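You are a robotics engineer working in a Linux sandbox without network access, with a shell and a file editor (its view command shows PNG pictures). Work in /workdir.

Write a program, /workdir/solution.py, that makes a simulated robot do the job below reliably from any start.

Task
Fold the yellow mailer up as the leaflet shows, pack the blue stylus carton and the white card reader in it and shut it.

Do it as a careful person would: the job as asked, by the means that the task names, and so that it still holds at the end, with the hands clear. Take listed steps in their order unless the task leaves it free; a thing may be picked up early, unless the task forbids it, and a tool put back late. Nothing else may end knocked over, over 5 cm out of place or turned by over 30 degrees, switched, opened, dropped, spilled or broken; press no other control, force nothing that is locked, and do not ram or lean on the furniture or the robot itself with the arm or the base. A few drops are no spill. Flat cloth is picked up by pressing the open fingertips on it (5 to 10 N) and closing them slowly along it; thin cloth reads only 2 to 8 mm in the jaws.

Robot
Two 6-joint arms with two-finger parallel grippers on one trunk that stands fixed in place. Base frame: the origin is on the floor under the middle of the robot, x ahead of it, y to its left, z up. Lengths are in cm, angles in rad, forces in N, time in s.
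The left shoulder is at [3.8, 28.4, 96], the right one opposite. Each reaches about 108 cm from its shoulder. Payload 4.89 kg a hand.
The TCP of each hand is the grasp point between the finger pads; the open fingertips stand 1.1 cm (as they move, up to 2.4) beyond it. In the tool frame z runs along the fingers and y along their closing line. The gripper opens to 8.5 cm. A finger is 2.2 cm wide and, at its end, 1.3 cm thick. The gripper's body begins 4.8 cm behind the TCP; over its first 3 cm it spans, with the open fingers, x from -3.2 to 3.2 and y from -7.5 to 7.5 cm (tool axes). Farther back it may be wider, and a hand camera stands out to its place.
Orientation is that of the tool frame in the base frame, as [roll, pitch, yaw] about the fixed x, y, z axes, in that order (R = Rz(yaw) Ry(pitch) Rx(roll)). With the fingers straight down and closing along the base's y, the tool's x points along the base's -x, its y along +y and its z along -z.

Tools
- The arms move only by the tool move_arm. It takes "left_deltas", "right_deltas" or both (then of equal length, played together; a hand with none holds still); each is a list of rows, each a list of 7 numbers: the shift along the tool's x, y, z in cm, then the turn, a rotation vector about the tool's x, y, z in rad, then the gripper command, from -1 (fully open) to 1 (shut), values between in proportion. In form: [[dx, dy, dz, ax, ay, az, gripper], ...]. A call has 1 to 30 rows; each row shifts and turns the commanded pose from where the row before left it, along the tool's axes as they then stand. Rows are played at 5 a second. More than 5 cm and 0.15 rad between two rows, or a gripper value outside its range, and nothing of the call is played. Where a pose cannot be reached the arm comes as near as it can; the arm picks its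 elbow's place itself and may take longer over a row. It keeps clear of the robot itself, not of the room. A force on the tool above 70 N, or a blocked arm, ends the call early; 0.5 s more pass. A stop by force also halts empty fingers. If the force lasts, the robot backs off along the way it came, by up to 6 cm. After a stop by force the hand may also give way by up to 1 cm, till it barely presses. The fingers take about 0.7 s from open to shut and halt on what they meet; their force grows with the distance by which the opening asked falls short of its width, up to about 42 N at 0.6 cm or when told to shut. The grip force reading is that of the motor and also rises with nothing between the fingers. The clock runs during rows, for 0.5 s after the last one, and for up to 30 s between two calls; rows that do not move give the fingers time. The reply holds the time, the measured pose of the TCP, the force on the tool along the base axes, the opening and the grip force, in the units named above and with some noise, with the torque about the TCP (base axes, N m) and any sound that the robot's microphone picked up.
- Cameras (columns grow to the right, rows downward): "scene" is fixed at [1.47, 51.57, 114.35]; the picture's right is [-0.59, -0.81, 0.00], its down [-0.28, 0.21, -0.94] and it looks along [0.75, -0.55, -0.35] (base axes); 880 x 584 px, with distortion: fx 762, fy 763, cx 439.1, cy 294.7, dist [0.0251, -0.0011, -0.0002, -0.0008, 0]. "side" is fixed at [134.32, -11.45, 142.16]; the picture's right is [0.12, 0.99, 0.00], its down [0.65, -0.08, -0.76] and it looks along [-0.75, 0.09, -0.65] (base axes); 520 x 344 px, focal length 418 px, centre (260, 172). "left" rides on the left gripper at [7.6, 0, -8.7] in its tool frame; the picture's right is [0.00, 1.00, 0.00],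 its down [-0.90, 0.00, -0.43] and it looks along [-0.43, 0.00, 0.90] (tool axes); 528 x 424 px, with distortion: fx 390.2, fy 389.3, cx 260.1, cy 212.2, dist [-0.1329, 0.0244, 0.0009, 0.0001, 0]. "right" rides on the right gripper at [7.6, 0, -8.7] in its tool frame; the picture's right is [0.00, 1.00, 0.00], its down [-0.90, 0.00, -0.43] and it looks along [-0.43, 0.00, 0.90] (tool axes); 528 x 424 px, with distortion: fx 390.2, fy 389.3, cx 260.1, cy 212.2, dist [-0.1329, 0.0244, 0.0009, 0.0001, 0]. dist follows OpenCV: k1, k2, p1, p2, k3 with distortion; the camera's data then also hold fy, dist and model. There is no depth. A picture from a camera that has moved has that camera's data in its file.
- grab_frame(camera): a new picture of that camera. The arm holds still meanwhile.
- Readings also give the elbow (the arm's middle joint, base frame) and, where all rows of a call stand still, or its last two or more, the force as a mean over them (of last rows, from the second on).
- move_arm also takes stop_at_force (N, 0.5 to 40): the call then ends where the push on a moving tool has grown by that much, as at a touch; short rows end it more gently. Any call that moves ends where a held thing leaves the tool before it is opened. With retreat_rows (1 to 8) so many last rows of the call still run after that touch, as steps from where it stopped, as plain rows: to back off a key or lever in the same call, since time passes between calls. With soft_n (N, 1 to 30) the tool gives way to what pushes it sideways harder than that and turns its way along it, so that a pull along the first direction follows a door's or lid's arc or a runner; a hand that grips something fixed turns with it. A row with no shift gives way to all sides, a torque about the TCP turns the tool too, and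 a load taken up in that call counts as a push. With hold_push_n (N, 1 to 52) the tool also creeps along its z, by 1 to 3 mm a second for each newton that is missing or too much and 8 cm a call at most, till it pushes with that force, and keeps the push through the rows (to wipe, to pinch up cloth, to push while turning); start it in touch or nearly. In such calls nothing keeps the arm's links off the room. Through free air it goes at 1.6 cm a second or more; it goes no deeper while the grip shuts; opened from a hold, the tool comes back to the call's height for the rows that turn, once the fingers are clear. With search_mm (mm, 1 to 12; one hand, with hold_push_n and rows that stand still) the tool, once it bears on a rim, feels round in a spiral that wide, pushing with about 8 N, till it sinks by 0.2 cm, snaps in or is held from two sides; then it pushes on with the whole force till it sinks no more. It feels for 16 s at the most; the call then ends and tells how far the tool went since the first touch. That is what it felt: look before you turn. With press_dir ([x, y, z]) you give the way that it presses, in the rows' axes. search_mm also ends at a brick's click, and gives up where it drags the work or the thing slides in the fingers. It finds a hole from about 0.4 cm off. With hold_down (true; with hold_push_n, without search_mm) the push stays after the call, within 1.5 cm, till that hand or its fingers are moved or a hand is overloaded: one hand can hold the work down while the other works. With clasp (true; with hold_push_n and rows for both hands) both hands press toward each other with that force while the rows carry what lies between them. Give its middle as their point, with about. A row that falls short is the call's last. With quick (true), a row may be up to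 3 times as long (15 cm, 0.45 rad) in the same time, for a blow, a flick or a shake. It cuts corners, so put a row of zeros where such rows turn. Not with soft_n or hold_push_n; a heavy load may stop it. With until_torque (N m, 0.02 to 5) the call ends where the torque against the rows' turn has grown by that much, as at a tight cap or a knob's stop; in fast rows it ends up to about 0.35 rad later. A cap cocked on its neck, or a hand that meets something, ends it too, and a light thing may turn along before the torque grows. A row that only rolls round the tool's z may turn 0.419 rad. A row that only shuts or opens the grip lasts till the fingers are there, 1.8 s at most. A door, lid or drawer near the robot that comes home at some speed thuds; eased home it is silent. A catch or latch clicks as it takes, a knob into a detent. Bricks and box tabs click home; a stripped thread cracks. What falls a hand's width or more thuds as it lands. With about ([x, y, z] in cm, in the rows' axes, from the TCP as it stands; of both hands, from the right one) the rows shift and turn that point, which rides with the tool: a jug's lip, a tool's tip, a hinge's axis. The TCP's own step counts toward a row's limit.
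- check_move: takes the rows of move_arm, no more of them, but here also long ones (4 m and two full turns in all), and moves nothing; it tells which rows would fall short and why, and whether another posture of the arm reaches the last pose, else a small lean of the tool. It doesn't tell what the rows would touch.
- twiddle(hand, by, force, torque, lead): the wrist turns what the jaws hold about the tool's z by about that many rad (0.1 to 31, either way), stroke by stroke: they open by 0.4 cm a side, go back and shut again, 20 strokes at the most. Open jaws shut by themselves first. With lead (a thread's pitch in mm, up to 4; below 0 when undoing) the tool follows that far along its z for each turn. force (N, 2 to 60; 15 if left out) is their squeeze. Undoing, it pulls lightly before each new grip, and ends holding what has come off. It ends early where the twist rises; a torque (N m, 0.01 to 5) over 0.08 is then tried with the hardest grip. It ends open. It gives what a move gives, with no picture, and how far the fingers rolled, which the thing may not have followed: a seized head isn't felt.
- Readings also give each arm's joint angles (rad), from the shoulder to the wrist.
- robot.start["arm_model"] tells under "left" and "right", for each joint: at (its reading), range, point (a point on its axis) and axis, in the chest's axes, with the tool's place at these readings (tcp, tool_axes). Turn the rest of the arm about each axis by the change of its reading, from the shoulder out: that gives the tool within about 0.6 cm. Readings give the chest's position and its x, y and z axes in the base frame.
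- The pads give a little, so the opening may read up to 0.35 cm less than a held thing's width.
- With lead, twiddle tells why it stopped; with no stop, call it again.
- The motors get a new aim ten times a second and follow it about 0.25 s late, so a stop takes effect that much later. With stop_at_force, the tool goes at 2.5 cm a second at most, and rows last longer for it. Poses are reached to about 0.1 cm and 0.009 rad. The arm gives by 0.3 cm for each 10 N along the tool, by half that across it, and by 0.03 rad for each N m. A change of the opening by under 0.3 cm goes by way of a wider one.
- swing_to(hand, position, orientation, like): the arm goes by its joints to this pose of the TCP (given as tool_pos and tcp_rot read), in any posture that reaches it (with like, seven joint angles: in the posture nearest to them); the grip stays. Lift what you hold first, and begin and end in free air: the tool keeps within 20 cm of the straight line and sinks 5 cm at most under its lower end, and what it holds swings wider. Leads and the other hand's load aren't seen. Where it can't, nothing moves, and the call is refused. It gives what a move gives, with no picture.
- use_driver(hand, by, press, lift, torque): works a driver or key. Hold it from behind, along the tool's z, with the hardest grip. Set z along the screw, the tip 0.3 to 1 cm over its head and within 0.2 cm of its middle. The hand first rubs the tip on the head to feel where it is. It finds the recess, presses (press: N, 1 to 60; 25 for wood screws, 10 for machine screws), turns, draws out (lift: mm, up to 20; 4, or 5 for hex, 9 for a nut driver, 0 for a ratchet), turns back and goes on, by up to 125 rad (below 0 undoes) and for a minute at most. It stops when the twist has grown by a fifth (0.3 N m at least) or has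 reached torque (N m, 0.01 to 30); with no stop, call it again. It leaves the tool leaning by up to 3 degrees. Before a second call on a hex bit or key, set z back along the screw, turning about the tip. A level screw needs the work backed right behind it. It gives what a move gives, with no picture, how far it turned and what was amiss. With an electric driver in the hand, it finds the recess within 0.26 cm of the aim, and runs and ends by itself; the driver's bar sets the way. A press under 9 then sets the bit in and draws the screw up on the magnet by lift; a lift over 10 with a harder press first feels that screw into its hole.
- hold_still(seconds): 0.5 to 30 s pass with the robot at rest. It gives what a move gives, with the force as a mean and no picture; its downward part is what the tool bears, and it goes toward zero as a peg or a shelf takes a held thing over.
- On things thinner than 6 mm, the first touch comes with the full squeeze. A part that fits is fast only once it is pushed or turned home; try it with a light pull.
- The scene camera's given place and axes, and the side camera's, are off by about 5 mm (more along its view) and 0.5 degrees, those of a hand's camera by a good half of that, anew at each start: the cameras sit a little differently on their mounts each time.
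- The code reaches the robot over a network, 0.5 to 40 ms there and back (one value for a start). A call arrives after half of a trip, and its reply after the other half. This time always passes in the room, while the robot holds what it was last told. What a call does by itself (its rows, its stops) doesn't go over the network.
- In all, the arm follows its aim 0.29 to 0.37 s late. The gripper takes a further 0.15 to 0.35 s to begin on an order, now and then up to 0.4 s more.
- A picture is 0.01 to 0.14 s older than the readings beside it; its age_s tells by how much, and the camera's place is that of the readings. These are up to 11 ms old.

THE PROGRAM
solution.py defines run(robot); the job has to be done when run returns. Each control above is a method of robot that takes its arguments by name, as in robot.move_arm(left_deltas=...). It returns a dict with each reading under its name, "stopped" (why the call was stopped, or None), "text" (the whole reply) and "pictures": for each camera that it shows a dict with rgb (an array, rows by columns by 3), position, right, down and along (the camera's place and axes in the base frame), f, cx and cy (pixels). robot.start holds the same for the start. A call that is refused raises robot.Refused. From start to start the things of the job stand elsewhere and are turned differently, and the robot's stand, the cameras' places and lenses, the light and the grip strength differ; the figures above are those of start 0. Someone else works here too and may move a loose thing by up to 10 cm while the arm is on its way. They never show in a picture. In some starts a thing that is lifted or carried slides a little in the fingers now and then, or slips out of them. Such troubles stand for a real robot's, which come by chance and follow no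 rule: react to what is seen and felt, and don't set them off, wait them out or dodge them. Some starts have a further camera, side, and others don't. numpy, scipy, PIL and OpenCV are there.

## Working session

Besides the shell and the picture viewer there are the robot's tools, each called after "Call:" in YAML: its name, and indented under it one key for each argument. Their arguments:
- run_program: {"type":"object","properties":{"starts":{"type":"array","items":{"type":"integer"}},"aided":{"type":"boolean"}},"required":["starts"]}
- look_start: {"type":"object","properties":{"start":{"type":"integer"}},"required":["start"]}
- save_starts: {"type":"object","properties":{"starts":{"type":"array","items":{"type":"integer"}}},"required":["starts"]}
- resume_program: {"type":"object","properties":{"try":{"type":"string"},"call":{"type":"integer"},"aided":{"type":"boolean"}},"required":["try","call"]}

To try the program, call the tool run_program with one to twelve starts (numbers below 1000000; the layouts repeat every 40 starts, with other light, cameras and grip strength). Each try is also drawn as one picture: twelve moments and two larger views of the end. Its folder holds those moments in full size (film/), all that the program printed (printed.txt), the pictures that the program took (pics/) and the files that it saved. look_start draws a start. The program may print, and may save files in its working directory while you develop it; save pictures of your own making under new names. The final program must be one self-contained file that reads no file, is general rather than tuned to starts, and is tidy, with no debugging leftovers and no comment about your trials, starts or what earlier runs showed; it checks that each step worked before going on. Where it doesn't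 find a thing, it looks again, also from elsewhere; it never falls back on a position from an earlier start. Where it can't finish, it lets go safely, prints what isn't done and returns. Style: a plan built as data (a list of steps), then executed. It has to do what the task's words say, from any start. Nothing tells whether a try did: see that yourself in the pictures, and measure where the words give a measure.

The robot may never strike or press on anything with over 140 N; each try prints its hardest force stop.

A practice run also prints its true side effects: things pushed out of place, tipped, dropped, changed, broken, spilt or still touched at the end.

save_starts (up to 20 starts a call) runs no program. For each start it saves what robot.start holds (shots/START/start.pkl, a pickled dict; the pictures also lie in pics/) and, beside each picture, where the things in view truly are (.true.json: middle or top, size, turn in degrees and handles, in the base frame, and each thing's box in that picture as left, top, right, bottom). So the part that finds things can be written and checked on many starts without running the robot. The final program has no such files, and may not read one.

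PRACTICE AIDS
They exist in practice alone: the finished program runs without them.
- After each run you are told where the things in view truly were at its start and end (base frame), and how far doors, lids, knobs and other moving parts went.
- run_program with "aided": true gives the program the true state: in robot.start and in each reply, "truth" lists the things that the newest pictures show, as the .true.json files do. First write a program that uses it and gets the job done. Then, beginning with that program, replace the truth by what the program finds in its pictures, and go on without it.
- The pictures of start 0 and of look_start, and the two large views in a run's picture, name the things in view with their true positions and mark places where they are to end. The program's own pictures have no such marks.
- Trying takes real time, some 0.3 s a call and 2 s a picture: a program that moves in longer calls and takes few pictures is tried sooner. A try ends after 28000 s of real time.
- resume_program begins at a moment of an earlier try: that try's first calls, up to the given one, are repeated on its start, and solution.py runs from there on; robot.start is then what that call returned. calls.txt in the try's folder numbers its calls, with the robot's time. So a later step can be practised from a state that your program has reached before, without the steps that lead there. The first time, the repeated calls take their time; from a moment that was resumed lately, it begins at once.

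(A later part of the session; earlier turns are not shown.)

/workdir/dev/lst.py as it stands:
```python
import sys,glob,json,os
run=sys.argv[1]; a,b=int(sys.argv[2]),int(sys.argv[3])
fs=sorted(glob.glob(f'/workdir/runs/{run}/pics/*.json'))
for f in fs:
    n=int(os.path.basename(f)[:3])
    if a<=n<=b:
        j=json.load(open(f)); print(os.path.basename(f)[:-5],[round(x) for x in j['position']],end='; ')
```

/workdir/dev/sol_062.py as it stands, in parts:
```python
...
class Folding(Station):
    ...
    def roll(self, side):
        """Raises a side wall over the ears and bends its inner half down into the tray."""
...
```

Call:
run_program:
  starts: [68,69,70,71,72,73,74,75,76,77]

```text
start 68: the program ran to its end; ended at 905 s after 382 calls; force stops 0; side effects: none; picture: runs/062_start68/film.png
truly, at the start (base frame, cm): yellow mailer middle [64.6, 6.1, 74.1], turned -79.0 degrees; blue stylus carton middle [92.6, -15.2, 74.8], turned 106.0 degrees; yellow mailer inside top [65.0, 6.1, 74.3], turned -79.0 degrees; white card reader middle [85.1, -27.5, 74.8], turned 128.0 degrees; yellow mailer left inner wall middle [61.1, 23.9, 74.1], turned to -0.0 degrees (shut 90.0, open 0.0); yellow mailer left wall top middle [61.7, 20.8, 74.1], turned to -0.0 degrees (shut 90.0, open 0.0); yellow mailer left outer wall middle [62.3, 17.6, 74.1], turned to -0.0 degrees (shut 90.0, open 0.0); yellow mailer left back ear middle [70.2, 18.1, 74.1], turned to 0.0 degrees (shut 90.0, open 0.0); yellow mailer left front ear middle [54.7, 15.1, 74.1], turned to -0.0 degrees (shut 90.0, open 0.0); yellow mailer right front ear middle [58.9, -6.0, 74.1], turned to -0.0 degrees (shut 90.0, open 0.0); yellow mailer left lid wing middle [78.3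, 18.8, 74.1], turned to 0.0 degrees (shut 90.0, open 0.0); yellow mailer right inner wall middle [68.1, -11.7, 74.1], turned to -0.0 degrees (shut 90.0, open 0.0); yellow mailer back wall middle [72.5, 7.6, 74.1], turned to -0.0 degrees (shut 90.0, open 0.0); yellow mailer front wall middle [56.7, 4.5, 74.1], turned to 0.0 degrees (shut 90.0, open 0.0); yellow mailer right wall top middle [67.5, -8.6, 74.1], turned to -0.0 degrees (shut 90.0, open 0.0); yellow mailer right outer wall middle [66.9, -5.5, 74.1], turned to -0.0 degrees (shut 90.0, open 0.0)
truly, at the end (base frame, cm): yellow mailer middle [59.5, 7.8, 74.1], turned -86.0 degrees; blue stylus carton middle [58.3, 7.5, 75.1], turned -88.0 degrees; yellow mailer inside top [59.9, 7.8, 74.3], turned -86.0 degrees; white card reader middle [62.3, 8.2, 75.1], turned 94.0 degrees; yellow mailer right wall top middle [60.1, -0.7, 80.0], turned to 85.2 degrees (shut 90.0, open 0.0); yellow mailer left wall top middle [59.0, 16.3, 80.0], turned to 90.3 degrees (shut 90.0, open 0.0); yellow mailer right front ear middle [56.9, -0.9, 77.1], turned to 89.4 degrees (shut 90.0, open 0.0); yellow mailer left front ear middle [55.8, 16.1, 77.1], turned to 89.4 degrees (shut 90.0, open 0.0); yellow mailer right lid wing middle [60.1, 0.1, 77.6], turned to 89.0 degrees (shut 90.0, open 0.0); yellow mailer right outer wall middle [60.1, -1.0, 77.1], turned to 89.5 degrees (shut 90.0, open 0.0); yellow mailer right inner wall middle [60.1, -0.3, 77.2], turned to 94.0 degrees (shut 90.0, open 0.0); yellow mailer left lid wing middle [59.1, 15.5, 77.6], turned to 91.3 degrees (shut 90.0, open 0.0); yellow mailer left outer wall middle [59.0, 16.7, 77.1], turned to 89.5 degrees (shut 90.0, open 0.0); yellow mailer lid middle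 [59.6, 7.8, 79.7], turned to 91.3 degrees (shut 90.0, open 0.0); yellow mailer left inner wall middle [59.0, 15.9, 77.1], turned to 89.0 degrees (shut 90.0, open 0.0); yellow mailer front wall middle [54.1, 7.5, 77.0], turned to 83.8 degrees (shut 90.0, open 0.0)
truly, parts that move: yellow mailer left inner wall turns from 90 (shut) to 0 (open) degrees: -0 at the start, -0.1 to 135.8 on the way, 89 at the end; yellow mailer left wall top turns from 90 (shut) to 0 (open) degrees: -0 at the start, -0.1 to 91.6 on the way, 90.3 at the end; yellow mailer left outer wall turns from 90 (shut) to 0 (open) degrees: -0 at the start, -0 to 90.5 on the way, 89.5 at the end; yellow mailer left back ear turns from 90 (shut) to 0 (open) degrees: 0 at the start, -24.4 to 155.2 on the way, 89.5 at the end; yellow mailer left front ear turns from 90 (shut) to 0 (open) degrees: -0 at the start, -68 to 155.7 on the way, 89.4 at the end; yellow mailer right front ear turns from 90 (shut) to 0 (open) degrees: -0 at the start, -68 to 157 on the way, 89.4 at the end; yellow mailer left lid wing turns from 90 (shut) to 0 (open) degrees: 0 at the start, 0 to 147.3 on the way, 91.3 at the end; yellow mailer right inner wall turns from 90 (shut) to 0 (open) degrees: -0 at the start, -0 to 130.7 on the way, 94 at the end
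The mailer is folded, packed and shut.

start 69: the program ran to its end; ended at 906 s after 376 calls; force stops 1, the hardest at 70 N; side effects: none; picture: runs/062_start69/film.png
truly, at the start (base frame, cm): yellow mailer middle [75.1, 10.1, 74.1], turned 8.0 degrees; blue stylus carton middle [95.3, -6.0, 74.8], turned -156.0 degrees; yellow mailer inside top [75.0, 10.5, 74.3], turned 8.0 degrees; white card reader middle [79.1, -14.9, 74.8], turned -122.0 degrees; yellow mailer left lid wing middle [63.2, 24.6, 74.1], turned to 0.0 degrees (shut 90.0, open 0.0); yellow mailer tuck flap middle [71.9, 33.4, 74.1], turned to -0.0 degrees (shut 90.0, open 0.0); yellow mailer lid middle [72.9, 25.9, 74.1], turned to -0.0 degrees (shut 90.0, open 0.0); yellow mailer left back ear middle [63.3, 16.5, 74.1], turned to 0.0 degrees (shut 90.0, open 0.0); yellow mailer left front ear middle [65.5, 0.8, 74.1], turned to -0.0 degrees (shut 90.0, open 0.0); yellow mailer back wall middle [74.0, 18.1, 74.1], turned to -0.0 degrees (shut 90.0, open 0.0); yellow mailer right lid wing middle [82.6, 27.3, 74.1], turned to 0.0 degrees (shut 90.0, open 0.0); yellow mailer left inner wall middle [57.1, 7.7, 74.1], turned to -0.0 degrees (shut 90.0, open 0.0); yellow mailer left wall top middle [60.2, 8.1, 74.1], turned to -0.0 degrees (shut 90.0, open 0.0); yellow mailer left outer wall middle [63.4, 8.5, 74.1], turned to -0.0 degrees (shut 90.0, open 0.0); yellow mailer right back ear middle [84.6, 19.4, 74.1], turned to 0.0 degrees (shut 90.0, open 0.0); yellow mailer front wall middle [76.2, 2.2, 74.1], turned to 0.0 degrees (shut 90.0, open 0.0)
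truly, at the end (base frame, cm): yellow mailer middle [60.6, 14.7, 74.1], turned -85.0 degrees; blue stylus carton middle [59.2, 14.5, 75.1], turned -88.0 degrees; yellow mailer inside top [61.0, 14.7, 74.3], turned -85.0 degrees; white card reader middle [63.5, 14.9, 75.1], turned -85.0 degrees; yellow mailer right wall top middle [61.3, 6.2, 80.0], turned to 89.4 degrees (shut 90.0, open 0.0); yellow mailer left wall top middle [59.9, 23.2, 79.9], turned to 93.6 degrees (shut 90.0, open 0.0); yellow mailer right front ear middle [58.2, 6.0, 77.1], turned to 89.4 degrees (shut 90.0, open 0.0); yellow mailer left front ear middle [56.8, 22.9, 77.1], turned to 89.4 degrees (shut 90.0, open 0.0); yellow mailer right lid wing middle [61.4, 7.0, 77.6], turned to 88.9 degrees (shut 90.0, open 0.0); yellow mailer left lid wing middle [60.2, 22.4, 77.6], turned to 88.9 degrees (shut 90.0, open 0.0); yellow mailer right outer wall middle [61.4, 5.9, 77.1], turned to 89.5 degrees (shut 90.0, open 0.0); yellow mailer left outer wall middle [59.9, 23.5, 77.1], turned to 89.5 degrees (shut 90.0, open 0.0); yellow mailer right inner wall middle [61.3, 6.6, 77.1], turned to 89.9 degrees (shut 90.0, open 0.0); yellow mailer left inner wall middle [59.9, 22.8, 77.1], turned to 85.7 degrees (shut 90.0, open 0.0); yellow mailer lid middle [60.7, 14.7, 79.7], turned to 92.1 degrees (shut 90.0, open 0.0); yellow mailer front wall middle [55.2, 14.3, 77.0], turned to 84.8 degrees (shut 90.0, open 0.0)
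truly, parts that move: yellow mailer left lid wing turns from 90 (shut) to 0 (open) degrees: 0 at the start, 0 to 145.2 on the way, 88.9 at the end; yellow mailer tuck flap turns from 90 (shut) to 0 (open) degrees: -0 at the start, -3.3 to 119.1 on the way, 87.2 at the end; yellow mailer lid turns from 90 (shut) to 0 (open) degrees: -0 at the start, -2.5 to 92.2 on the way, 92.1 at the end; yellow mailer left back ear turns from 90 (shut) to 0 (open) degrees: 0 at the start, -22.4 to 157.5 on the way, 89.4 at the end; yellow mailer left front ear turns from 90 (shut) to 0 (open) degrees: -0 at the start, -68.3 to 157.6 on the way, 89.4 at the end; yellow mailer back wall turns from 90 (shut) to 0 (open) degrees: -0 at the start, -0.1 to 147.4 on the way, 90.5 at the end; yellow mailer right lid wing turns from 90 (shut) to 0 (open) degrees: 0 at the start, 0 to 140.6 on the way, 88.9 at the end; yellow mailer left inner wall turns from 90 (shut) to 0 (open) degrees: -0 at the start, -0 to 132.9 on the way, 85.7 at the end
The mailer is folded, packed and shut.

start 70: the program ran to its end; ended at 1052 s after 426 calls; force stops 0; side effects: none; picture: runs/062_start70/film.png
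truly, at the start (base frame, cm): yellow mailer middle [71.9, 6.3, 74.1], turned -14.0 degrees; blue stylus carton middle [98.7, -4.4, 74.8], turned -90.0 degrees; yellow mailer inside top [72.0, 6.7, 74.3], turned -14.0 degrees; white card reader middle [86.2, -12.2, 74.8], turned -86.0 degrees; yellow mailer left lid wing middle [66.3, 24.2, 74.1], turned to 0.0 degrees (shut 90.0, open 0.0); yellow mailer left back ear middle [63.5, 16.6, 74.1], turned to 0.0 degrees (shut 90.0, open 0.0); yellow mailer front wall middle [70.0, -1.5, 74.1], turned to 0.0 degrees (shut 90.0, open 0.0); yellow mailer tuck flap middle [77.7, 29.1, 74.1], turned to -0.0 degrees (shut 90.0, open 0.0); yellow mailer lid middle [75.8, 21.8, 74.1], turned to -0.0 degrees (shut 90.0, open 0.0); yellow mailer left front ear middle [59.6, 1.3, 74.1], turned to -0.0 degrees (shut 90.0, open 0.0); yellow mailer left inner wall middle [54.3, 10.8, 74.1], turned to -0.0 degrees (shut 90.0, open 0.0); yellow mailer left wall top middle [57.4, 10.0, 74.1], turned to -0.0 degrees (shut 90.0, open 0.0); yellow mailer left outer wall middle [60.5, 9.2, 74.1], turned to -0.0 degrees (shut 90.0, open 0.0); yellow mailer right front ear middle [80.4, -4.0, 74.1], turned to -0.0 degrees (shut 90.0, open 0.0); yellow mailer back wall middle [73.9, 14.1, 74.1], turned to -0.0 degrees (shut 90.0, open 0.0); yellow mailer right lid wing middle [85.4, 19.4, 74.1], turned to 0.0 degrees (shut 90.0, open 0.0)
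truly, at the end (base frame, cm): yellow mailer middle [63.8, 11.0, 74.1], turned -87.0 degrees; blue stylus carton middle [62.5, 10.7, 75.1], turned -87.0 degrees; yellow mailer inside top [64.2, 11.0, 74.3], turned -87.0 degrees; white card reader middle [66.3, 11.1, 75.1], turned -87.0 degrees; yellow mailer right wall top middle [64.2, 2.5, 80.0], turned to 88.7 degrees (shut 90.0, open 0.0); yellow mailer left wall top middle [63.3, 19.5, 79.9], turned to 93.6 degrees (shut 90.0, open 0.0); yellow mailer right front ear middle [61.0, 2.3, 77.1], turned to 89.4 degrees (shut 90.0, open 0.0); yellow mailer left front ear middle [60.2, 19.3, 77.1], turned to 89.4 degrees (shut 90.0, open 0.0); yellow mailer right lid wing middle [64.3, 3.3, 77.6], turned to 88.9 degrees (shut 90.0, open 0.0); yellow mailer right outer wall middle [64.2, 2.1, 77.1], turned to 89.5 degrees (shut 90.0, open 0.0); yellow mailer right inner wall middle [64.2, 2.9, 77.1], turned to 90.6 degrees (shut 90.0, open 0.0); yellow mailer left lid wing middle [63.5, 18.6, 77.6], turned to 91.4 degrees (shut 90.0, open 0.0); yellow mailer left outer wall middle [63.3, 19.8, 77.1], turned to 89.5 degrees (shut 90.0, open 0.0); yellow mailer left inner wall middle [63.4, 19.1, 77.1], turned to 85.7 degrees (shut 90.0, open 0.0); yellow mailer lid middle [63.8, 11.0, 79.7], turned to 91.6 degrees (shut 90.0, open 0.0); yellow mailer front wall middle [58.4, 10.7, 77.0], turned to 84.7 degrees (shut 90.0, open 0.0)
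truly, parts that move: yellow mailer left lid wing turns from 90 (shut) to 0 (open) degrees: 0 at the start, 0 to 143.2 on the way, 91.4 at the end; yellow mailer left back ear turns from 90 (shut) to 0 (open) degrees: 0 at the start, -22.5 to 156.8 on the way, 89.5 at the end; yellow mailer front wall turns from 90 (shut) to 0 (open) degrees: 0 at the start, 0 to 158.2 on the way, 84.7 at the end; yellow mailer tuck flap turns from 90 (shut) to 0 (open) degrees: -0 at the start, -3 to 114.6 on the way, 87.8 at the end; yellow mailer lid turns from 90 (shut) to 0 (open) degrees: -0 at the start, -2.2 to 91.8 on the way, 91.6 at the end; yellow mailer left front ear turns from 90 (shut) to 0 (open) degrees: -0 at the start, -68.6 to 159.7 on the way, 89.4 at the end; yellow mailer left inner wall turns from 90 (shut) to 0 (open) degrees: -0 at the start, -0 to 136.9 on the way, 85.7 at the end; yellow mailer left wall top turns from 90 (shut) to 0 (open) degrees: -0 at the start, -0 to 94.9 on the way, 93.6 at the end
pack the card reader: stopped in row 4 (right hand): the held thing left the tool; the commanded pose is now the measured one
The mailer is folded, packed and shut.

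start 71: the program ran to its end; ended at 922 s after 387 calls; force stops 0; side effects: none; picture: runs/062_start71/film.png
truly, at the start (base frame, cm): yellow mailer middle [66.5, 12.5, 74.1], turned -61.0 degrees; blue stylus carton middle [87.3, -0.1, 74.8], turned -140.0 degrees; yellow mailer inside top [66.9, 12.7, 74.3], turned -61.0 degrees; white card reader middle [93.5, -23.9, 74.8], turned -164.0 degrees; yellow mailer left inner wall middle [57.6, 28.3, 74.1], turned to -0.0 degrees (shut 90.0, open 0.0); yellow mailer left wall top middle [59.2, 25.6, 74.1], turned to -0.0 degrees (shut 90.0, open 0.0); yellow mailer left outer wall middle [60.8, 22.8, 74.1], turned to -0.0 degrees (shut 90.0, open 0.0); lid middle [54.4, -87.0, 90.8], turned -140.0 degrees; yellow mailer left back ear middle [68.2, 25.8, 74.1], turned to 0.0 degrees (shut 90.0, open 0.0); magnifying glass middle [66.5, -56.6, 82.9], turned -131.0 degrees; yellow mailer left front ear middle [54.4, 18.0, 74.1], turned to -0.0 degrees (shut 90.0, open 0.0); yellow mailer left lid wing middle [75.6, 28.9, 74.1], turned to 0.0 degrees (shut 90.0, open 0.0); biscuit tin middle [54.4, -87.0, 86.2], turned -140.0 degrees; yellow mailer back wall middle [73.6, 16.5, 74.1], turned to -0.0 degrees (shut 90.0, open 0.0); yellow mailer front wall middle [59.6, 8.6, 74.1], turned to 0.0 degrees (shut 90.0, open 0.0); yellow mailer lid middle [80.4, 20.4, 74.1], turned to -0.0 degrees (shut 90.0, open 0.0)
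truly, at the end (base frame, cm): yellow mailer middle [60.1, 14.8, 74.1], turned -89.0 degrees; blue stylus carton middle [58.3, 14.8, 75.1], turned -89.0 degrees; yellow mailer inside top [60.5, 14.8, 74.3], turned -89.0 degrees; white card reader middle [62.7, 15.0, 75.1], turned -89.0 degrees; yellow mailer right wall top middle [60.3, 6.3, 80.0], turned to 86.4 degrees (shut 90.0, open 0.0); yellow mailer left wall top middle [59.9, 23.3, 79.9], turned to 93.7 degrees (shut 90.0, open 0.0); yellow mailer right front ear middle [57.1, 6.2, 77.1], turned to 89.4 degrees (shut 90.0, open 0.0); yellow mailer right lid wing middle [60.4, 7.1, 77.6], turned to 88.9 degrees (shut 90.0, open 0.0); yellow mailer left front ear middle [56.8, 23.3, 77.1], turned to 89.4 degrees (shut 90.0, open 0.0); yellow mailer right outer wall middle [60.3, 6.0, 77.1], turned to 89.5 degrees (shut 90.0, open 0.0); yellow mailer right inner wall middle [60.3, 6.7, 77.2], turned to 92.8 degrees (shut 90.0, open 0.0); yellow mailer lid middle [60.1, 14.8, 79.7], turned to 91.5 degrees (shut 90.0, open 0.0); yellow mailer left lid wing middle [60.1, 22.5, 77.6], turned to 88.9 degrees (shut 90.0, open 0.0); yellow mailer left outer wall middle [59.9, 23.7, 77.1], turned to 89.5 degrees (shut 90.0, open 0.0); yellow mailer left inner wall middle [60.0, 22.9, 77.1], turned to 85.6 degrees (shut 90.0, open 0.0); yellow mailer right back ear middle [63.1, 6.3, 76.9], turned to 89.4 degrees (shut 90.0, open 0.0)
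truly, parts that move: yellow mailer left inner wall turns from 90 (shut) to 0 (open) degrees: -0 at the start, -0 to 134 on the way, 85.6 at the end; yellow mailer left wall top turns from 90 (shut) to 0 (open) degrees: -0 at the start, -0.1 to 95.2 on the way, 93.7 at the end; yellow mailer left outer wall turns from 90 (shut) to 0 (open) degrees: -0 at the start, -0 to 90.5 on the way, 89.5 at the end; yellow mailer left back ear turns from 90 (shut) to 0 (open) degrees: 0 at the start, -22.3 to 156.8 on the way, 89.5 at the end; yellow mailer left front ear turns from 90 (shut) to 0 (open) degrees: -0 at the start, -65 to 159.3 on the way, 89.4 at the end; yellow mailer left lid wing turns from 90 (shut) to 0 (open) degrees: 0 at the start, 0 to 145.6 on the way, 88.9 at the end; yellow mailer back wall turns from 90 (shut) to 0 (open) degrees: -0 at the start, -0 to 147.5 on the way, 91.1 at the end; yellow mailer front wall turns from 90 (shut) to 0 (open) degrees: 0 at the start, 0 to 157 on the way, 84.8 at the end
tuck the lid in: the lid has caught on something
The mailer is folded, packed and shut.

start 72: the program ran to its end; ended at 861 s after 358 calls; force stops 0; side effects: none; picture: runs/062_start72/film.png
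truly, at the start (base frame, cm): yellow mailer middle [70.7, 2.5, 74.1], turned -67.0 degrees; blue stylus carton middle [105.3, -6.2, 74.8], turned -154.0 degrees; yellow mailer inside top [71.0, 2.6, 74.3], turned -67.0 degrees; white card reader middle [92.0, -19.5, 74.8], turned 72.0 degrees; yellow mailer left inner wall middle [63.4, 19.1, 74.1], turned to -0.0 degrees (shut 90.0, open 0.0); yellow mailer left wall top middle [64.7, 16.2, 74.1], turned to -0.0 degrees (shut 90.0, open 0.0); yellow mailer left outer wall middle [66.0, 13.2, 74.1], turned to -0.0 degrees (shut 90.0, open 0.0); yellow mailer left front ear middle [59.1, 9.2, 74.1], turned to -0.0 degrees (shut 90.0, open 0.0); yellow mailer right front ear middle [67.7, -10.5, 74.1], turned to -0.0 degrees (shut 90.0, open 0.0); yellow mailer left back ear middle [73.6, 15.5, 74.1], turned to 0.0 degrees (shut 90.0, open 0.0); yellow mailer front wall middle [63.3, -0.7, 74.1], turned to 0.0 degrees (shut 90.0, open 0.0); yellow mailer right inner wall middle [77.9, -14.2, 74.1], turned to -0.0 degrees (shut 90.0, open 0.0); yellow mailer right wall top middle [76.6, -11.3, 74.1], turned to -0.0 degrees (shut 90.0, open 0.0); yellow mailer left lid wing middle [81.4, 17.8, 74.1], turned to 0.0 degrees (shut 90.0, open 0.0); yellow mailer right outer wall middle [75.3, -8.3, 74.1], turned to -0.0 degrees (shut 90.0, open 0.0); yellow mailer back wall middle [78.1, 5.7, 74.1], turned to -0.0 degrees (shut 90.0, open 0.0)
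truly, at the end (base frame, cm): yellow mailer middle [63.3, 11.2, 74.1], turned -88.0 degrees; blue stylus carton middle [61.7, 11.6, 75.1], turned -87.0 degrees; yellow mailer inside top [63.7, 11.2, 74.3], turned -88.0 degrees; white card reader middle [66.1, 11.3, 75.1], turned 93.0 degrees; yellow mailer right wall top middle [63.6, 2.6, 80.0], turned to 87.5 degrees (shut 90.0, open 0.0); yellow mailer left wall top middle [62.9, 19.7, 80.0], turned to 83.9 degrees (shut 90.0, open 0.0); yellow mailer right front ear middle [60.4, 2.5, 77.2], turned to 89.4 degrees (shut 90.0, open 0.0); yellow mailer left front ear middle [59.7, 19.5, 77.2], turned to 89.4 degrees (shut 90.0, open 0.0); yellow mailer right lid wing middle [63.8, 3.4, 77.6], turned to 88.9 degrees (shut 90.0, open 0.0); yellow mailer right outer wall middle [63.7, 2.3, 77.1], turned to 89.5 degrees (shut 90.0, open 0.0); yellow mailer left lid wing middle [63.1, 18.9, 77.6], turned to 89.0 degrees (shut 90.0, open 0.0); yellow mailer right inner wall middle [63.6, 3.0, 77.2], turned to 91.8 degrees (shut 90.0, open 0.0); yellow mailer left outer wall middle [62.9, 20.0, 77.1], turned to 89.5 degrees (shut 90.0, open 0.0); yellow mailer left inner wall middle [62.9, 19.3, 77.2], turned to 95.4 degrees (shut 90.0, open 0.0); yellow mailer lid middle [63.4, 11.2, 79.7], turned to 91.8 degrees (shut 90.0, open 0.0); yellow mailer front wall middle [57.8, 10.9, 77.0], turned to 83.2 degrees (shut 90.0, open 0.0)
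truly, parts that move: yellow mailer left inner wall turns from 90 (shut) to 0 (open) degrees: -0 at the start, -0.1 to 132.7 on the way, 95.4 at the end; yellow mailer left wall top turns from 90 (shut) to 0 (open) degrees: -0 at the start, -0 to 89.1 on the way, 83.9 at the end; yellow mailer left outer wall turns from 90 (shut) to 0 (open) degrees: -0 at the start, -0 to 90.5 on the way, 89.5 at the end; yellow mailer left front ear turns from 90 (shut) to 0 (open) degrees: -0 at the start, -63.9 to 156.9 on the way, 89.4 at the end; yellow mailer right front ear turns from 90 (shut) to 0 (open) degrees: -0 at the start, -63.9 to 151.6 on the way, 89.4 at the end; yellow mailer left back ear turns from 90 (shut) to 0 (open) degrees: 0 at the start, -21.6 to 154.9 on the way, 89.4 at the end; yellow mailer front wall turns from 90 (shut) to 0 (open) degrees: 0 at the start, 0 to 156.8 on the way, 83.2 at the end; yellow mailer right inner wall turns from 90 (shut) to 0 (open) degrees: -0 at the start, -0 to 137.7 on the way, 91.8 at the end
fold the left wing: the wing has caught on the finger
The mailer is folded, packed and shut.

start 73: the program ran to its end; ended at 1058 s after 443 calls; force stops 0; side effects: none; picture: runs/062_start73/film.png
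truly, at the start (base frame, cm): yellow mailer middle [68.9, 6.1, 74.1], turned -69.0 degrees; blue stylus carton middle [98.0, -8.2, 74.8], turned 116.0 degrees; yellow mailer inside top [69.3, 6.2, 74.3], turned -69.0 degrees; white card reader middle [87.9, -20.9, 74.8], turned 37.0 degrees; yellow mailer left inner wall middle [62.4, 23.0, 74.1], turned to -0.0 degrees (shut 90.0, open 0.0); yellow mailer left wall top middle [63.5, 20.1, 74.1], turned to -0.0 degrees (shut 90.0, open 0.0); yellow mailer left outer wall middle [64.7, 17.1, 74.1], turned to -0.0 degrees (shut 90.0, open 0.0); yellow mailer left back ear middle [72.4, 19.0, 74.1], turned to 0.0 degrees (shut 90.0, open 0.0); yellow mailer left front ear middle [57.7, 13.3, 74.1], turned to -0.0 degrees (shut 90.0, open 0.0); magnifying glass middle [66.5, -56.6, 82.9], turned -131.0 degrees; yellow mailer left lid wing middle [80.3, 21.0, 74.1], turned to 0.0 degrees (shut 90.0, open 0.0); yellow mailer back wall middle [76.4, 9.0, 74.1], turned to -0.0 degrees (shut 90.0, open 0.0); yellow mailer front wall middle [61.4, 3.2, 74.1], turned to 0.0 degrees (shut 90.0, open 0.0); yellow mailer right front ear middle [65.3, -6.8, 74.1], turned to -0.0 degrees (shut 90.0, open 0.0); yellow mailer right inner wall middle [75.4, -10.8, 74.1], turned to -0.0 degrees (shut 90.0, open 0.0); yellow mailer lid middle [83.8, 11.8, 74.1], turned to -0.0 degrees (shut 90.0, open 0.0)
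truly, at the end (base frame, cm): yellow mailer middle [61.2, 14.8, 74.1], turned -86.0 degrees; blue stylus carton middle [59.4, 14.7, 75.1], turned -87.0 degrees; yellow mailer inside top [61.6, 14.9, 74.3], turned -86.0 degrees; white card reader middle [63.9, 15.1, 75.1], turned 94.0 degrees; yellow mailer tuck flap middle [56.4, 14.5, 85.1], turned to 62.8 degrees (shut 90.0, open 0.0); yellow mailer right lid wing middle [61.8, 7.1, 81.4], turned to 87.9 degrees (shut 90.0, open 0.0); yellow mailer left lid wing middle [60.7, 22.6, 81.4], turned to 88.7 degrees (shut 90.0, open 0.0); yellow mailer right wall top middle [61.8, 6.3, 80.0], turned to 86.8 degrees (shut 90.0, open 0.0); yellow mailer left wall top middle [60.6, 23.3, 79.9], turned to 93.8 degrees (shut 90.0, open 0.0); yellow mailer lid middle [62.6, 14.9, 83.0], turned to 53.3 degrees (shut 90.0, open 0.0); yellow mailer right front ear middle [59.0, 6.1, 76.9], turned to 89.4 degrees (shut 90.0, open 0.0); yellow mailer left front ear middle [57.8, 23.1, 76.9], turned to 89.5 degrees (shut 90.0, open 0.0); yellow mailer left outer wall middle [60.6, 23.7, 77.1], turned to 89.5 degrees (shut 90.0, open 0.0); yellow mailer right outer wall middle [61.8, 6.0, 77.1], turned to 89.5 degrees (shut 90.0, open 0.0); yellow mailer right inner wall middle [61.8, 6.7, 77.2], turned to 92.5 degrees (shut 90.0, open 0.0); yellow mailer left inner wall middle [60.6, 22.9, 77.1], turned to 85.5 degrees (shut 90.0, open 0.0)
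truly, parts that move: yellow mailer left inner wall turns from 90 (shut) to 0 (open) degrees: -0 at the start, -0.1 to 136.9 on the way, 85.5 at the end; yellow mailer left wall top turns from 90 (shut) to 0 (open) degrees: -0 at the start, -0 to 95.1 on the way, 93.8 at the end; yellow mailer left outer wall turns from 90 (shut) to 0 (open) degrees: -0 at the start, -0 to 90.5 on the way, 89.5 at the end; yellow mailer left back ear turns from 90 (shut) to 0 (open) degrees: 0 at the start, -22.9 to 157.6 on the way, 89.4 at the end; yellow mailer left front ear turns from 90 (shut) to 0 (open) degrees: -0 at the start, -64.1 to 157.7 on the way, 89.5 at the end; yellow mailer left lid wing turns from 90 (shut) to 0 (open) degrees: 0 at the start, 0 to 146.9 on the way, 88.7 at the end; yellow mailer back wall turns from 90 (shut) to 0 (open) degrees: -0 at the start, -0 to 147.6 on the way, 88.4 at the end; yellow mailer front wall turns from 90 (shut) to 0 (open) degrees: 0 at the start, 0 to 156.8 on the way, 91.3 at the end
pack the stylus carton: stopped in row 10 (right hand): the held thing left the tool; the commanded pose is now the measured one
Stopped. Not done: tuck the lid in; press it home.

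start 74: the program ran to its end; ended at 966 s after 391 calls; force stops 0; side effects: none; picture: runs/062_start74/film.png
truly, at the start (base frame, cm): yellow mailer middle [67.2, 7.2, 74.1], turned 90.0 degrees; blue stylus carton middle [94.5, -10.9, 74.8], turned 10.0 degrees; yellow mailer inside top [66.8, 7.2, 74.3], turned 90.0 degrees; white card reader middle [82.6, -6.6, 74.8], turned 28.0 degrees; magnifying glass middle [66.5, -56.6, 82.9], turned -131.0 degrees; yellow mailer left inner wall middle [67.2, -10.9, 74.1], turned to -0.0 degrees (shut 90.0, open 0.0); yellow mailer right inner wall middle [67.2, 25.3, 74.1], turned to -0.0 degrees (shut 90.0, open 0.0); yellow mailer left wall top middle [67.2, -7.8, 74.1], turned to -0.0 degrees (shut 90.0, open 0.0); yellow mailer right back ear middle [59.3, 17.9, 74.1], turned to 0.0 degrees (shut 90.0, open 0.0); yellow mailer right wall top middle [67.2, 22.2, 74.1], turned to -0.0 degrees (shut 90.0, open 0.0); yellow mailer right lid wing middle [51.2, 17.0, 74.1], turned to 0.0 degrees (shut 90.0, open 0.0); yellow mailer right outer wall middle [67.2, 19.0, 74.1], turned to -0.0 degrees (shut 90.0, open 0.0); yellow mailer left outer wall middle [67.2, -4.5, 74.1], turned to -0.0 degrees (shut 90.0, open 0.0); yellow mailer left back ear middle [59.3, -3.5, 74.1], turned to 0.0 degrees (shut 90.0, open 0.0); yellow mailer right front ear middle [75.1, 17.9, 74.1], turned to -0.0 degrees (shut 90.0, open 0.0); yellow mailer left lid wing middle [51.2, -2.6, 74.1], turned to -0.0 degrees (shut 90.0, open 0.0)
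truly, at the end (base frame, cm): yellow mailer middle [61.0, 16.0, 74.1], turned -90.0 degrees; blue stylus carton middle [59.5, 16.0, 75.1], turned 87.0 degrees; yellow mailer inside top [61.4, 16.0, 74.3], turned -90.0 degrees; white card reader middle [63.8, 16.1, 75.1], turned 90.0 degrees; yellow mailer right wall top middle [60.9, 7.4, 80.0], turned to 86.8 degrees (shut 90.0, open 0.0); yellow mailer left wall top middle [61.0, 24.5, 79.9], turned to 93.7 degrees (shut 90.0, open 0.0); yellow mailer right front ear middle [57.8, 7.5, 77.1], turned to 89.4 degrees (shut 90.0, open 0.0); yellow mailer left front ear middle [57.8, 24.5, 77.1], turned to 89.4 degrees (shut 90.0, open 0.0); yellow mailer right lid wing middle [61.0, 8.2, 77.6], turned to 88.9 degrees (shut 90.0, open 0.0); yellow mailer right outer wall middle [60.9, 7.1, 77.1], turned to 89.5 degrees (shut 90.0, open 0.0); yellow mailer right inner wall middle [60.9, 7.8, 77.2], turned to 92.5 degrees (shut 90.0, open 0.0); yellow mailer left lid wing middle [61.1, 23.7, 77.6], turned to 88.9 degrees (shut 90.0, open 0.0); yellow mailer left outer wall middle [61.0, 24.8, 77.1], turned to 89.5 degrees (shut 90.0, open 0.0); yellow mailer left inner wall middle [61.0, 24.1, 77.1], turned to 85.6 degrees (shut 90.0, open 0.0); yellow mailer lid middle [61.0, 16.0, 79.7], turned to 91.4 degrees (shut 90.0, open 0.0); yellow mailer right back ear middle [63.8, 7.4, 76.9], turned to 89.4 degrees (shut 90.0, open 0.0)
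truly, parts that move: yellow mailer left inner wall turns from 90 (shut) to 0 (open) degrees: -0 at the start, -0 to 132.9 on the way, 85.6 at the end; yellow mailer right inner wall turns from 90 (shut) to 0 (open) degrees: -0 at the start, -0 to 138.5 on the way, 92.5 at the end; yellow mailer left wall top turns from 90 (shut) to 0 (open) degrees: -0 at the start, -0 to 94.9 on the way, 93.7 at the end; yellow mailer right back ear turns from 90 (shut) to 0 (open) degrees: 0 at the start, -23.5 to 153.6 on the way, 89.4 at the end; yellow mailer right wall top turns from 90 (shut) to 0 (open) degrees: -0 at the start, -0.1 to 90.9 on the way, 86.8 at the end; yellow mailer right lid wing turns from 90 (shut) to 0 (open) degrees: 0 at the start, -0.1 to 145.6 on the way, 88.9 at the end; yellow mailer right outer wall turns from 90 (shut) to 0 (open) degrees: -0 at the start, -4.7 to 90.5 on the way, 89.5 at the end; yellow mailer left outer wall turns from 90 (shut) to 0 (open) degrees: -0 at the start, -0 to 90.5 on the way, 89.5 at the end
The mailer is folded, packed and shut.

start 75: the program ran to its end; ended at 879 s after 366 calls; force stops 0; side effects: none; picture: runs/062_start75/film.png
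truly, at the start (base frame, cm): yellow mailer middle [64.1, 10.7, 74.1], turned -27.0 degrees; blue stylus carton middle [86.5, -16.1, 74.8], turned 81.0 degrees; yellow mailer inside top [64.3, 11.0, 74.3], turned -27.0 degrees; white card reader middle [96.4, -2.1, 74.8], turned -51.0 degrees; yellow mailer left back ear middle [58.1, 22.6, 74.1], turned to 0.0 degrees (shut 90.0, open 0.0); yellow mailer left outer wall middle [53.6, 16.0, 74.1], turned to -0.0 degrees (shut 90.0, open 0.0); yellow mailer left wall top middle [50.8, 17.4, 74.1], turned to -0.0 degrees (shut 90.0, open 0.0); yellow mailer left inner wall middle [47.9, 18.9, 74.1], turned to -0.0 degrees (shut 90.0, open 0.0); yellow mailer left lid wing middle [62.6, 29.4, 74.1], turned to 0.0 degrees (shut 90.0, open 0.0); yellow mailer back wall middle [67.8, 17.9, 74.1], turned to -0.0 degrees (shut 90.0, open 0.0); yellow mailer left front ear middle [51.0, 8.5, 74.1], turned to -0.0 degrees (shut 90.0, open 0.0); yellow mailer lid middle [71.3, 24.9, 74.1], turned to -0.0 degrees (shut 90.0, open 0.0); yellow mailer front wall middle [60.5, 3.5, 74.1], turned to 0.0 degrees (shut 90.0, open 0.0); yellow mailer tuck flap middle [74.7, 31.6, 74.1], turned to -0.0 degrees (shut 90.0, open 0.0); yellow mailer right back ear middle [77.3, 12.9, 74.1], turned to 0.0 degrees (shut 90.0, open 0.0); magnifying glass middle [66.5, -56.6, 82.9], turned -131.0 degrees
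truly, at the end (base frame, cm): yellow mailer middle [61.1, 14.1, 74.1], turned -88.0 degrees; blue stylus carton middle [59.6, 14.2, 75.1], turned 90.0 degrees; yellow mailer inside top [61.5, 14.1, 74.3], turned -88.0 degrees; white card reader middle [63.8, 14.2, 75.1], turned -88.0 degrees; yellow mailer right wall top middle [61.4, 5.5, 80.0], turned to 89.7 degrees (shut 90.0, open 0.0); yellow mailer left wall top middle [60.8, 22.6, 79.9], turned to 92.4 degrees (shut 90.0, open 0.0); yellow mailer right front ear middle [58.2, 5.4, 77.1], turned to 89.4 degrees (shut 90.0, open 0.0); yellow mailer left front ear middle [57.6, 22.5, 77.1], turned to 89.4 degrees (shut 90.0, open 0.0); yellow mailer right lid wing middle [61.5, 6.3, 77.6], turned to 88.9 degrees (shut 90.0, open 0.0); yellow mailer right outer wall middle [61.4, 5.2, 77.1], turned to 89.5 degrees (shut 90.0, open 0.0); yellow mailer left lid wing middle [61.0, 21.8, 77.6], turned to 88.9 degrees (shut 90.0, open 0.0); yellow mailer right inner wall middle [61.3, 5.9, 77.1], turned to 89.6 degrees (shut 90.0, open 0.0); yellow mailer left outer wall middle [60.8, 22.9, 77.1], turned to 89.5 degrees (shut 90.0, open 0.0); yellow mailer left inner wall middle [60.8, 22.2, 77.1], turned to 86.9 degrees (shut 90.0, open 0.0); yellow mailer lid middle [61.1, 14.1, 79.7], turned to 91.6 degrees (shut 90.0, open 0.0); yellow mailer front wall middle [55.7, 13.9, 77.0], turned to 84.4 degrees (shut 90.0, open 0.0)
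truly, parts that move: yellow mailer left back ear turns from 90 (shut) to 0 (open) degrees: 0 at the start, -23.6 to 159.1 on the way, 89.5 at the end; yellow mailer left outer wall turns from 90 (shut) to 0 (open) degrees: -0 at the start, -0 to 90.5 on the way, 89.5 at the end; yellow mailer left wall top turns from 90 (shut) to 0 (open) degrees: -0 at the start, -0 to 93.6 on the way, 92.4 at the end; yellow mailer left inner wall turns from 90 (shut) to 0 (open) degrees: -0 at the start, -0.1 to 134 on the way, 86.9 at the end; yellow mailer left lid wing turns from 90 (shut) to 0 (open) degrees: 0 at the start, 0 to 146 on the way, 88.9 at the end; yellow mailer back wall turns from 90 (shut) to 0 (open) degrees: -0 at the start, -0 to 148 on the way, 91 at the end; yellow mailer left front ear turns from 90 (shut) to 0 (open) degrees: -0 at the start, -69.9 to 156.3 on the way, 89.4 at the end; yellow mailer lid turns from 90 (shut) to 0 (open) degrees: -0 at the start, -2.2 to 91.7 on the way, 91.6 at the end
The mailer is folded, packed and shut.

start 76: the program ran to its end; ended at 856 s after 364 calls; force stops 0; side effects: none; picture: runs/062_start76/film.png
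truly, at the start (base frame, cm): yellow mailer middle [66.4, 10.4, 74.1], turned -49.0 degrees; blue stylus carton middle [94.3, -4.8, 74.8], turned -130.0 degrees; yellow mailer inside top [66.7, 10.6, 74.3], turned -49.0 degrees; white card reader middle [84.8, -18.6, 74.8], turned 46.0 degrees; yellow mailer left inner wall middle [54.7, 24.2, 74.1], turned to -0.0 degrees (shut 90.0, open 0.0); yellow mailer left wall top middle [56.7, 21.8, 74.1], turned to -0.0 degrees (shut 90.0, open 0.0); yellow mailer left outer wall middle [58.8, 19.3, 74.1], turned to -0.0 degrees (shut 90.0, open 0.0); yellow mailer left back ear middle [65.5, 23.7, 74.1], turned to 0.0 degrees (shut 90.0, open 0.0); yellow mailer right front ear middle [67.4, -2.9, 74.1], turned to -0.0 degrees (shut 90.0, open 0.0); magnifying glass middle [66.5, -56.6, 82.9], turned -131.0 degrees; yellow mailer left front ear middle [53.5, 13.4, 74.1], turned to -0.0 degrees (shut 90.0, open 0.0); yellow mailer left lid wing middle [72.2, 28.2, 74.1], turned to 0.0 degrees (shut 90.0, open 0.0); yellow mailer front wall middle [60.4, 5.2, 74.1], turned to 0.0 degrees (shut 90.0, open 0.0); yellow mailer back wall middle [72.6, 15.6, 74.1], turned to -0.0 degrees (shut 90.0, open 0.0); yellow mailer right inner wall middle [78.2, -3.4, 74.1], turned to -0.0 degrees (shut 90.0, open 0.0); yellow mailer right wall top middle [76.2, -1.0, 74.1], turned to -0.0 degrees (shut 90.0, open 0.0)
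truly, at the end (base frame, cm): yellow mailer middle [61.4, 14.0, 74.1], turned -84.0 degrees; blue stylus carton middle [59.9, 14.0, 75.1], turned -87.0 degrees; yellow mailer inside top [61.8, 14.1, 74.3], turned -84.0 degrees; white card reader middle [64.2, 14.4, 75.1], turned 95.0 degrees; yellow mailer right wall top middle [62.3, 5.6, 80.0], turned to 85.8 degrees (shut 90.0, open 0.0); yellow mailer left wall top middle [60.6, 22.5, 80.0], turned to 82.5 degrees (shut 90.0, open 0.0); yellow mailer right front ear middle [59.0, 5.2, 77.2], turned to 89.4 degrees (shut 90.0, open 0.0); yellow mailer left front ear middle [57.3, 22.2, 77.2], turned to 89.4 degrees (shut 90.0, open 0.0); yellow mailer right lid wing middle [62.3, 6.3, 77.6], turned to 89.0 degrees (shut 90.0, open 0.0); yellow mailer right inner wall middle [62.2, 5.9, 77.2], turned to 93.5 degrees (shut 90.0, open 0.0); yellow mailer right outer wall middle [62.3, 5.2, 77.1], turned to 89.5 degrees (shut 90.0, open 0.0); yellow mailer left lid wing middle [60.8, 21.7, 77.6], turned to 89.0 degrees (shut 90.0, open 0.0); yellow mailer lid middle [61.5, 14.0, 79.7], turned to 91.4 degrees (shut 90.0, open 0.0); yellow mailer left outer wall middle [60.5, 22.8, 77.1], turned to 89.6 degrees (shut 90.0, open 0.0); yellow mailer left inner wall middle [60.6, 22.1, 77.2], turned to 96.7 degrees (shut 90.0, open 0.0); yellow mailer front wall middle [56.0, 13.5, 77.0], turned to 83.1 degrees (shut 90.0, open 0.0)
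truly, parts that move: yellow mailer left inner wall turns from 90 (shut) to 0 (open) degrees: -0 at the start, -0 to 134.1 on the way, 96.7 at the end; yellow mailer left wall top turns from 90 (shut) to 0 (open) degrees: -0 at the start, -0 to 87.5 on the way, 82.5 at the end; yellow mailer left outer wall turns from 90 (shut) to 0 (open) degrees: -0 at the start, -0 to 90.5 on the way, 89.6 at the end; yellow mailer left back ear turns from 90 (shut) to 0 (open) degrees: 0 at the start, -22.9 to 153.4 on the way, 89.5 at the end; yellow mailer right front ear turns from 90 (shut) to 0 (open) degrees: -0 at the start, -69.8 to 155.5 on the way, 89.4 at the end; yellow mailer left front ear turns from 90 (shut) to 0 (open) degrees: -0 at the start, -69.8 to 156.5 on the way, 89.4 at the end; yellow mailer left lid wing turns from 90 (shut) to 0 (open) degrees: 0 at the start, 0 to 146.3 on the way, 89 at the end; yellow mailer front wall turns from 90 (shut) to 0 (open) degrees: 0 at the start, 0 to 158.6 on the way, 83.1 at the end
The mailer is folded, packed and shut.

start 77: the program ran to its end; ended at 1010 s after 425 calls; force stops 3, the hardest at 96 N; side effects: none; picture: runs/062_start77/film.png
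truly, at the start (base frame, cm): yellow mailer middle [77.9, -2.9, 74.1], turned -11.0 degrees; blue stylus carton middle [92.2, -18.1, 74.8], turned -155.0 degrees; yellow mailer inside top [78.0, -2.5, 74.3], turned -11.0 degrees; white card reader middle [103.2, -25.8, 74.8], turned 41.0 degrees; yellow mailer left lid wing middle [71.4, 14.7, 74.1], turned to 0.0 degrees (shut 90.0, open 0.0); yellow mailer left back ear middle [69.0, 6.9, 74.1], turned to 0.0 degrees (shut 90.0, open 0.0); yellow mailer lid middle [81.1, 12.7, 74.1], turned to -0.0 degrees (shut 90.0, open 0.0); yellow mailer left wall top middle [63.2, 0.0, 74.1], turned to -0.0 degrees (shut 90.0, open 0.0); yellow mailer left inner wall middle [60.2, 0.6, 74.1], turned to -0.0 degrees (shut 90.0, open 0.0); yellow mailer left outer wall middle [66.4, -0.6, 74.1], turned to -0.0 degrees (shut 90.0, open 0.0); yellow mailer tuck flap middle [82.5, 20.1, 74.1], turned to -0.0 degrees (shut 90.0, open 0.0); yellow mailer back wall middle [79.5, 5.0, 74.1], turned to -0.0 degrees (shut 90.0, open 0.0); magnifying glass middle [70.0, -67.2, 82.9], turned -131.0 degrees; yellow mailer left front ear middle [65.9, -8.6, 74.1], turned to -0.0 degrees (shut 90.0, open 0.0); yellow mailer right lid wing middle [90.7, 10.8, 74.1], turned to 0.0 degrees (shut 90.0, open 0.0); yellow mailer right back ear middle [90.0, 2.7, 74.1], turned to 0.0 degrees (shut 90.0, open 0.0)
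truly, at the end (base frame, cm): yellow mailer middle [63.6, 4.6, 74.1], turned -85.0 degrees; blue stylus carton middle [61.8, 4.7, 75.1], turned -88.0 degrees; yellow mailer inside top [64.0, 4.6, 74.3], turned -85.0 degrees; white card reader middle [66.4, 5.2, 75.1], turned 95.0 degrees; yellow mailer left wall top middle [62.9, 13.1, 80.0], turned to 89.8 degrees (shut 90.0, open 0.0); yellow mailer right wall top middle [64.2, -3.9, 80.0], turned to 87.7 degrees (shut 90.0, open 0.0); yellow mailer right front ear middle [61.0, -4.1, 77.1], turned to 89.4 degrees (shut 90.0, open 0.0); yellow mailer left front ear middle [59.7, 12.8, 77.1], turned to 89.4 degrees (shut 90.0, open 0.0); yellow mailer right lid wing middle [64.3, -3.1, 77.6], turned to 88.9 degrees (shut 90.0, open 0.0); yellow mailer left lid wing middle [63.1, 12.2, 77.6], turned to 92.0 degrees (shut 90.0, open 0.0); yellow mailer left outer wall middle [62.9, 13.4, 77.1], turned to 89.5 degrees (shut 90.0, open 0.0); yellow mailer right outer wall middle [64.3, -4.2, 77.1], turned to 89.5 degrees (shut 90.0, open 0.0); yellow mailer left inner wall middle [62.9, 12.7, 77.1], turned to 89.5 degrees (shut 90.0, open 0.0); yellow mailer right inner wall middle [64.2, -3.5, 77.2], turned to 91.5 degrees (shut 90.0, open 0.0); yellow mailer lid middle [63.6, 4.6, 79.7], turned to 91.6 degrees (shut 90.0, open 0.0); yellow mailer front wall middle [58.1, 4.2, 77.0], turned to 83.7 degrees (shut 90.0, open 0.0)
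truly, parts that move: yellow mailer left lid wing turns from 90 (shut) to 0 (open) degrees: 0 at the start, 0 to 141 on the way, 92 at the end; yellow mailer left back ear turns from 90 (shut) to 0 (open) degrees: 0 at the start, -24.7 to 159.7 on the way, 89.4 at the end; yellow mailer lid turns from 90 (shut) to 0 (open) degrees: -0 at the start, -0.6 to 92.2 on the way, 91.6 at the end; yellow mailer left wall top turns from 90 (shut) to 0 (open) degrees: -0 at the start, -0.1 to 91.2 on the way, 89.8 at the end; yellow mailer left inner wall turns from 90 (shut) to 0 (open) degrees: -0 at the start, -0.2 to 133.2 on the way, 89.5 at the end; yellow mailer left outer wall turns from 90 (shut) to 0 (open) degrees: -0 at the start, -0 to 90.5 on the way, 89.5 at the end; yellow mailer tuck flap turns from 90 (shut) to 0 (open) degrees: -0 at the start, -3.8 to 114.4 on the way, 87.7 at the end; yellow mailer back wall turns from 90 (shut) to 0 (open) degrees: -0 at the start, -0.1 to 148.3 on the way, 91 at the end
roll the left wall over its ears: a hand cannot get to its goal
roll the left wall over its ears: stopped in row 3 (left hand): the force on the tool passed its limit at 70 N (the readings are from after the stop); the commanded pose is now the measured one
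The mailer is folded, packed and shut.
```

```bash
cd /workdir; export OMP_NUM_THREADS=1
python3 dev/lst.py 062_start73 262 520; echo; sed -n '340,443p' runs/062_start73/calls.txt | awk '{if(NR>1)printf "%d:%.1f%s ",$1,$2-p,($4=="grab_frame"?"g":""); p=$2}'
```

```text
268_left [44, 39, 112]; 269_right [44, -8, 113]; 272_right [79, -16, 105]; 278_right [72, -13, 108]; 283_left [44, 39, 112]; 288_left [44, 39, 112]; 289_right [44, -8, 113]; 291_right [52, 15, 111]; 293_right [52, 15, 111]; 295_right [47, -9, 112]; 297_right [65, -13, 108]; 303_right [71, -13, 108]; 309_left [44, 39, 112]; 311_right [60, 8, 94]; 317_right [52, 15, 111]; 324_right [52, 15, 111]; 326_left [44, 39, 112]; 327_right [44, -8, 112]; 329_right [73, -25, 108]; 334_left [44, 39, 112]; 342_right [52, 15, 111]; 344_left [44, 39, 112]; 345_right [44, -8, 112]; 349_left [44, 39, 112]; 357_left [44, 39, 112]; 358_right [44, -8, 113]; 364_left [44, 39, 112]; 378_left [44, 39, 112]; 379_right [44, -8, 112]; 384_right [44, -8, 112]; 398_left [44, 39, 112]; 399_right [44, -8, 112]; 401_right [52, 14, 111]; 413_right [44, -8, 112]; 416_right [52, 14, 111]; 418_left [44, 39, 112]; 419_right [44, -8, 112]; 425_right [44, -8, 112]; 438_left [44, 39, 112]; 439_right [44, -8, 112]; 445_right [44, -8, 112]; 458_left [44, 39, 112]; 459_right [44, -8, 112]; 464_right [44, -8, 112]; 478_left [44, 39, 113]; 479_right [44, -8, 112]; 484_right [44, -8, 112]; 498_left [44, 39, 112]; 499_right [44, -8, 112]; 
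341:2.7 342:2.0 343:2.1 344:1.3 345:3.0 346:0.0g 347:0.1g 348:5.9 349:0.0g 350:3.4 351:1.2 352:1.3 353:1.5 354:2.3 355:3.1 356:2.1 357:1.9 358:2.9 359:1.7 360:1.5 361:0.0g 362:2.5 363:2.6 364:0.0g 365:3.7 366:0.0g 367:0.1g 368:2.8 369:1.1 370:1.3 371:2.2 372:0.0g 373:3.5 374:5.8 375:6.3 376:4.9 377:4.7 378:1.1 379:1.7 380:2.7 381:1.1 382:1.5 383:1.5 384:2.3 385:0.1g 386:0.0g 387:6.8 388:1.1 389:1.4 390:2.2 391:0.0g 392:3.5 393:2.1 394:6.7 395:3.5 396:4.8 397:0.9 398:1.7 399:2.5 400:1.2 401:1.5 402:1.5 403:2.3 404:0.1g 405:0.0g 406:6.0 407:1.2 408:1.3 409:1.7 410:0.1g 411:3.4 412:2.1 413:6.8 414:3.5 415:4.7 416:1.0 417:1.7 418:3.5 419:1.1 420:1.6 421:1.5 422:2.3 423:0.0g 424:0.0g 425:6.4 426:1.1 427:1.3 428:2.2 429:0.0g 430:3.5 431:2.1 432:6.7 433:3.6 434:4.7 435:1.0 436:1.7 437:2.5 438:1.2 439:1.5 440:1.5 441:2.3 442:0.0g 443:0.1g 
```

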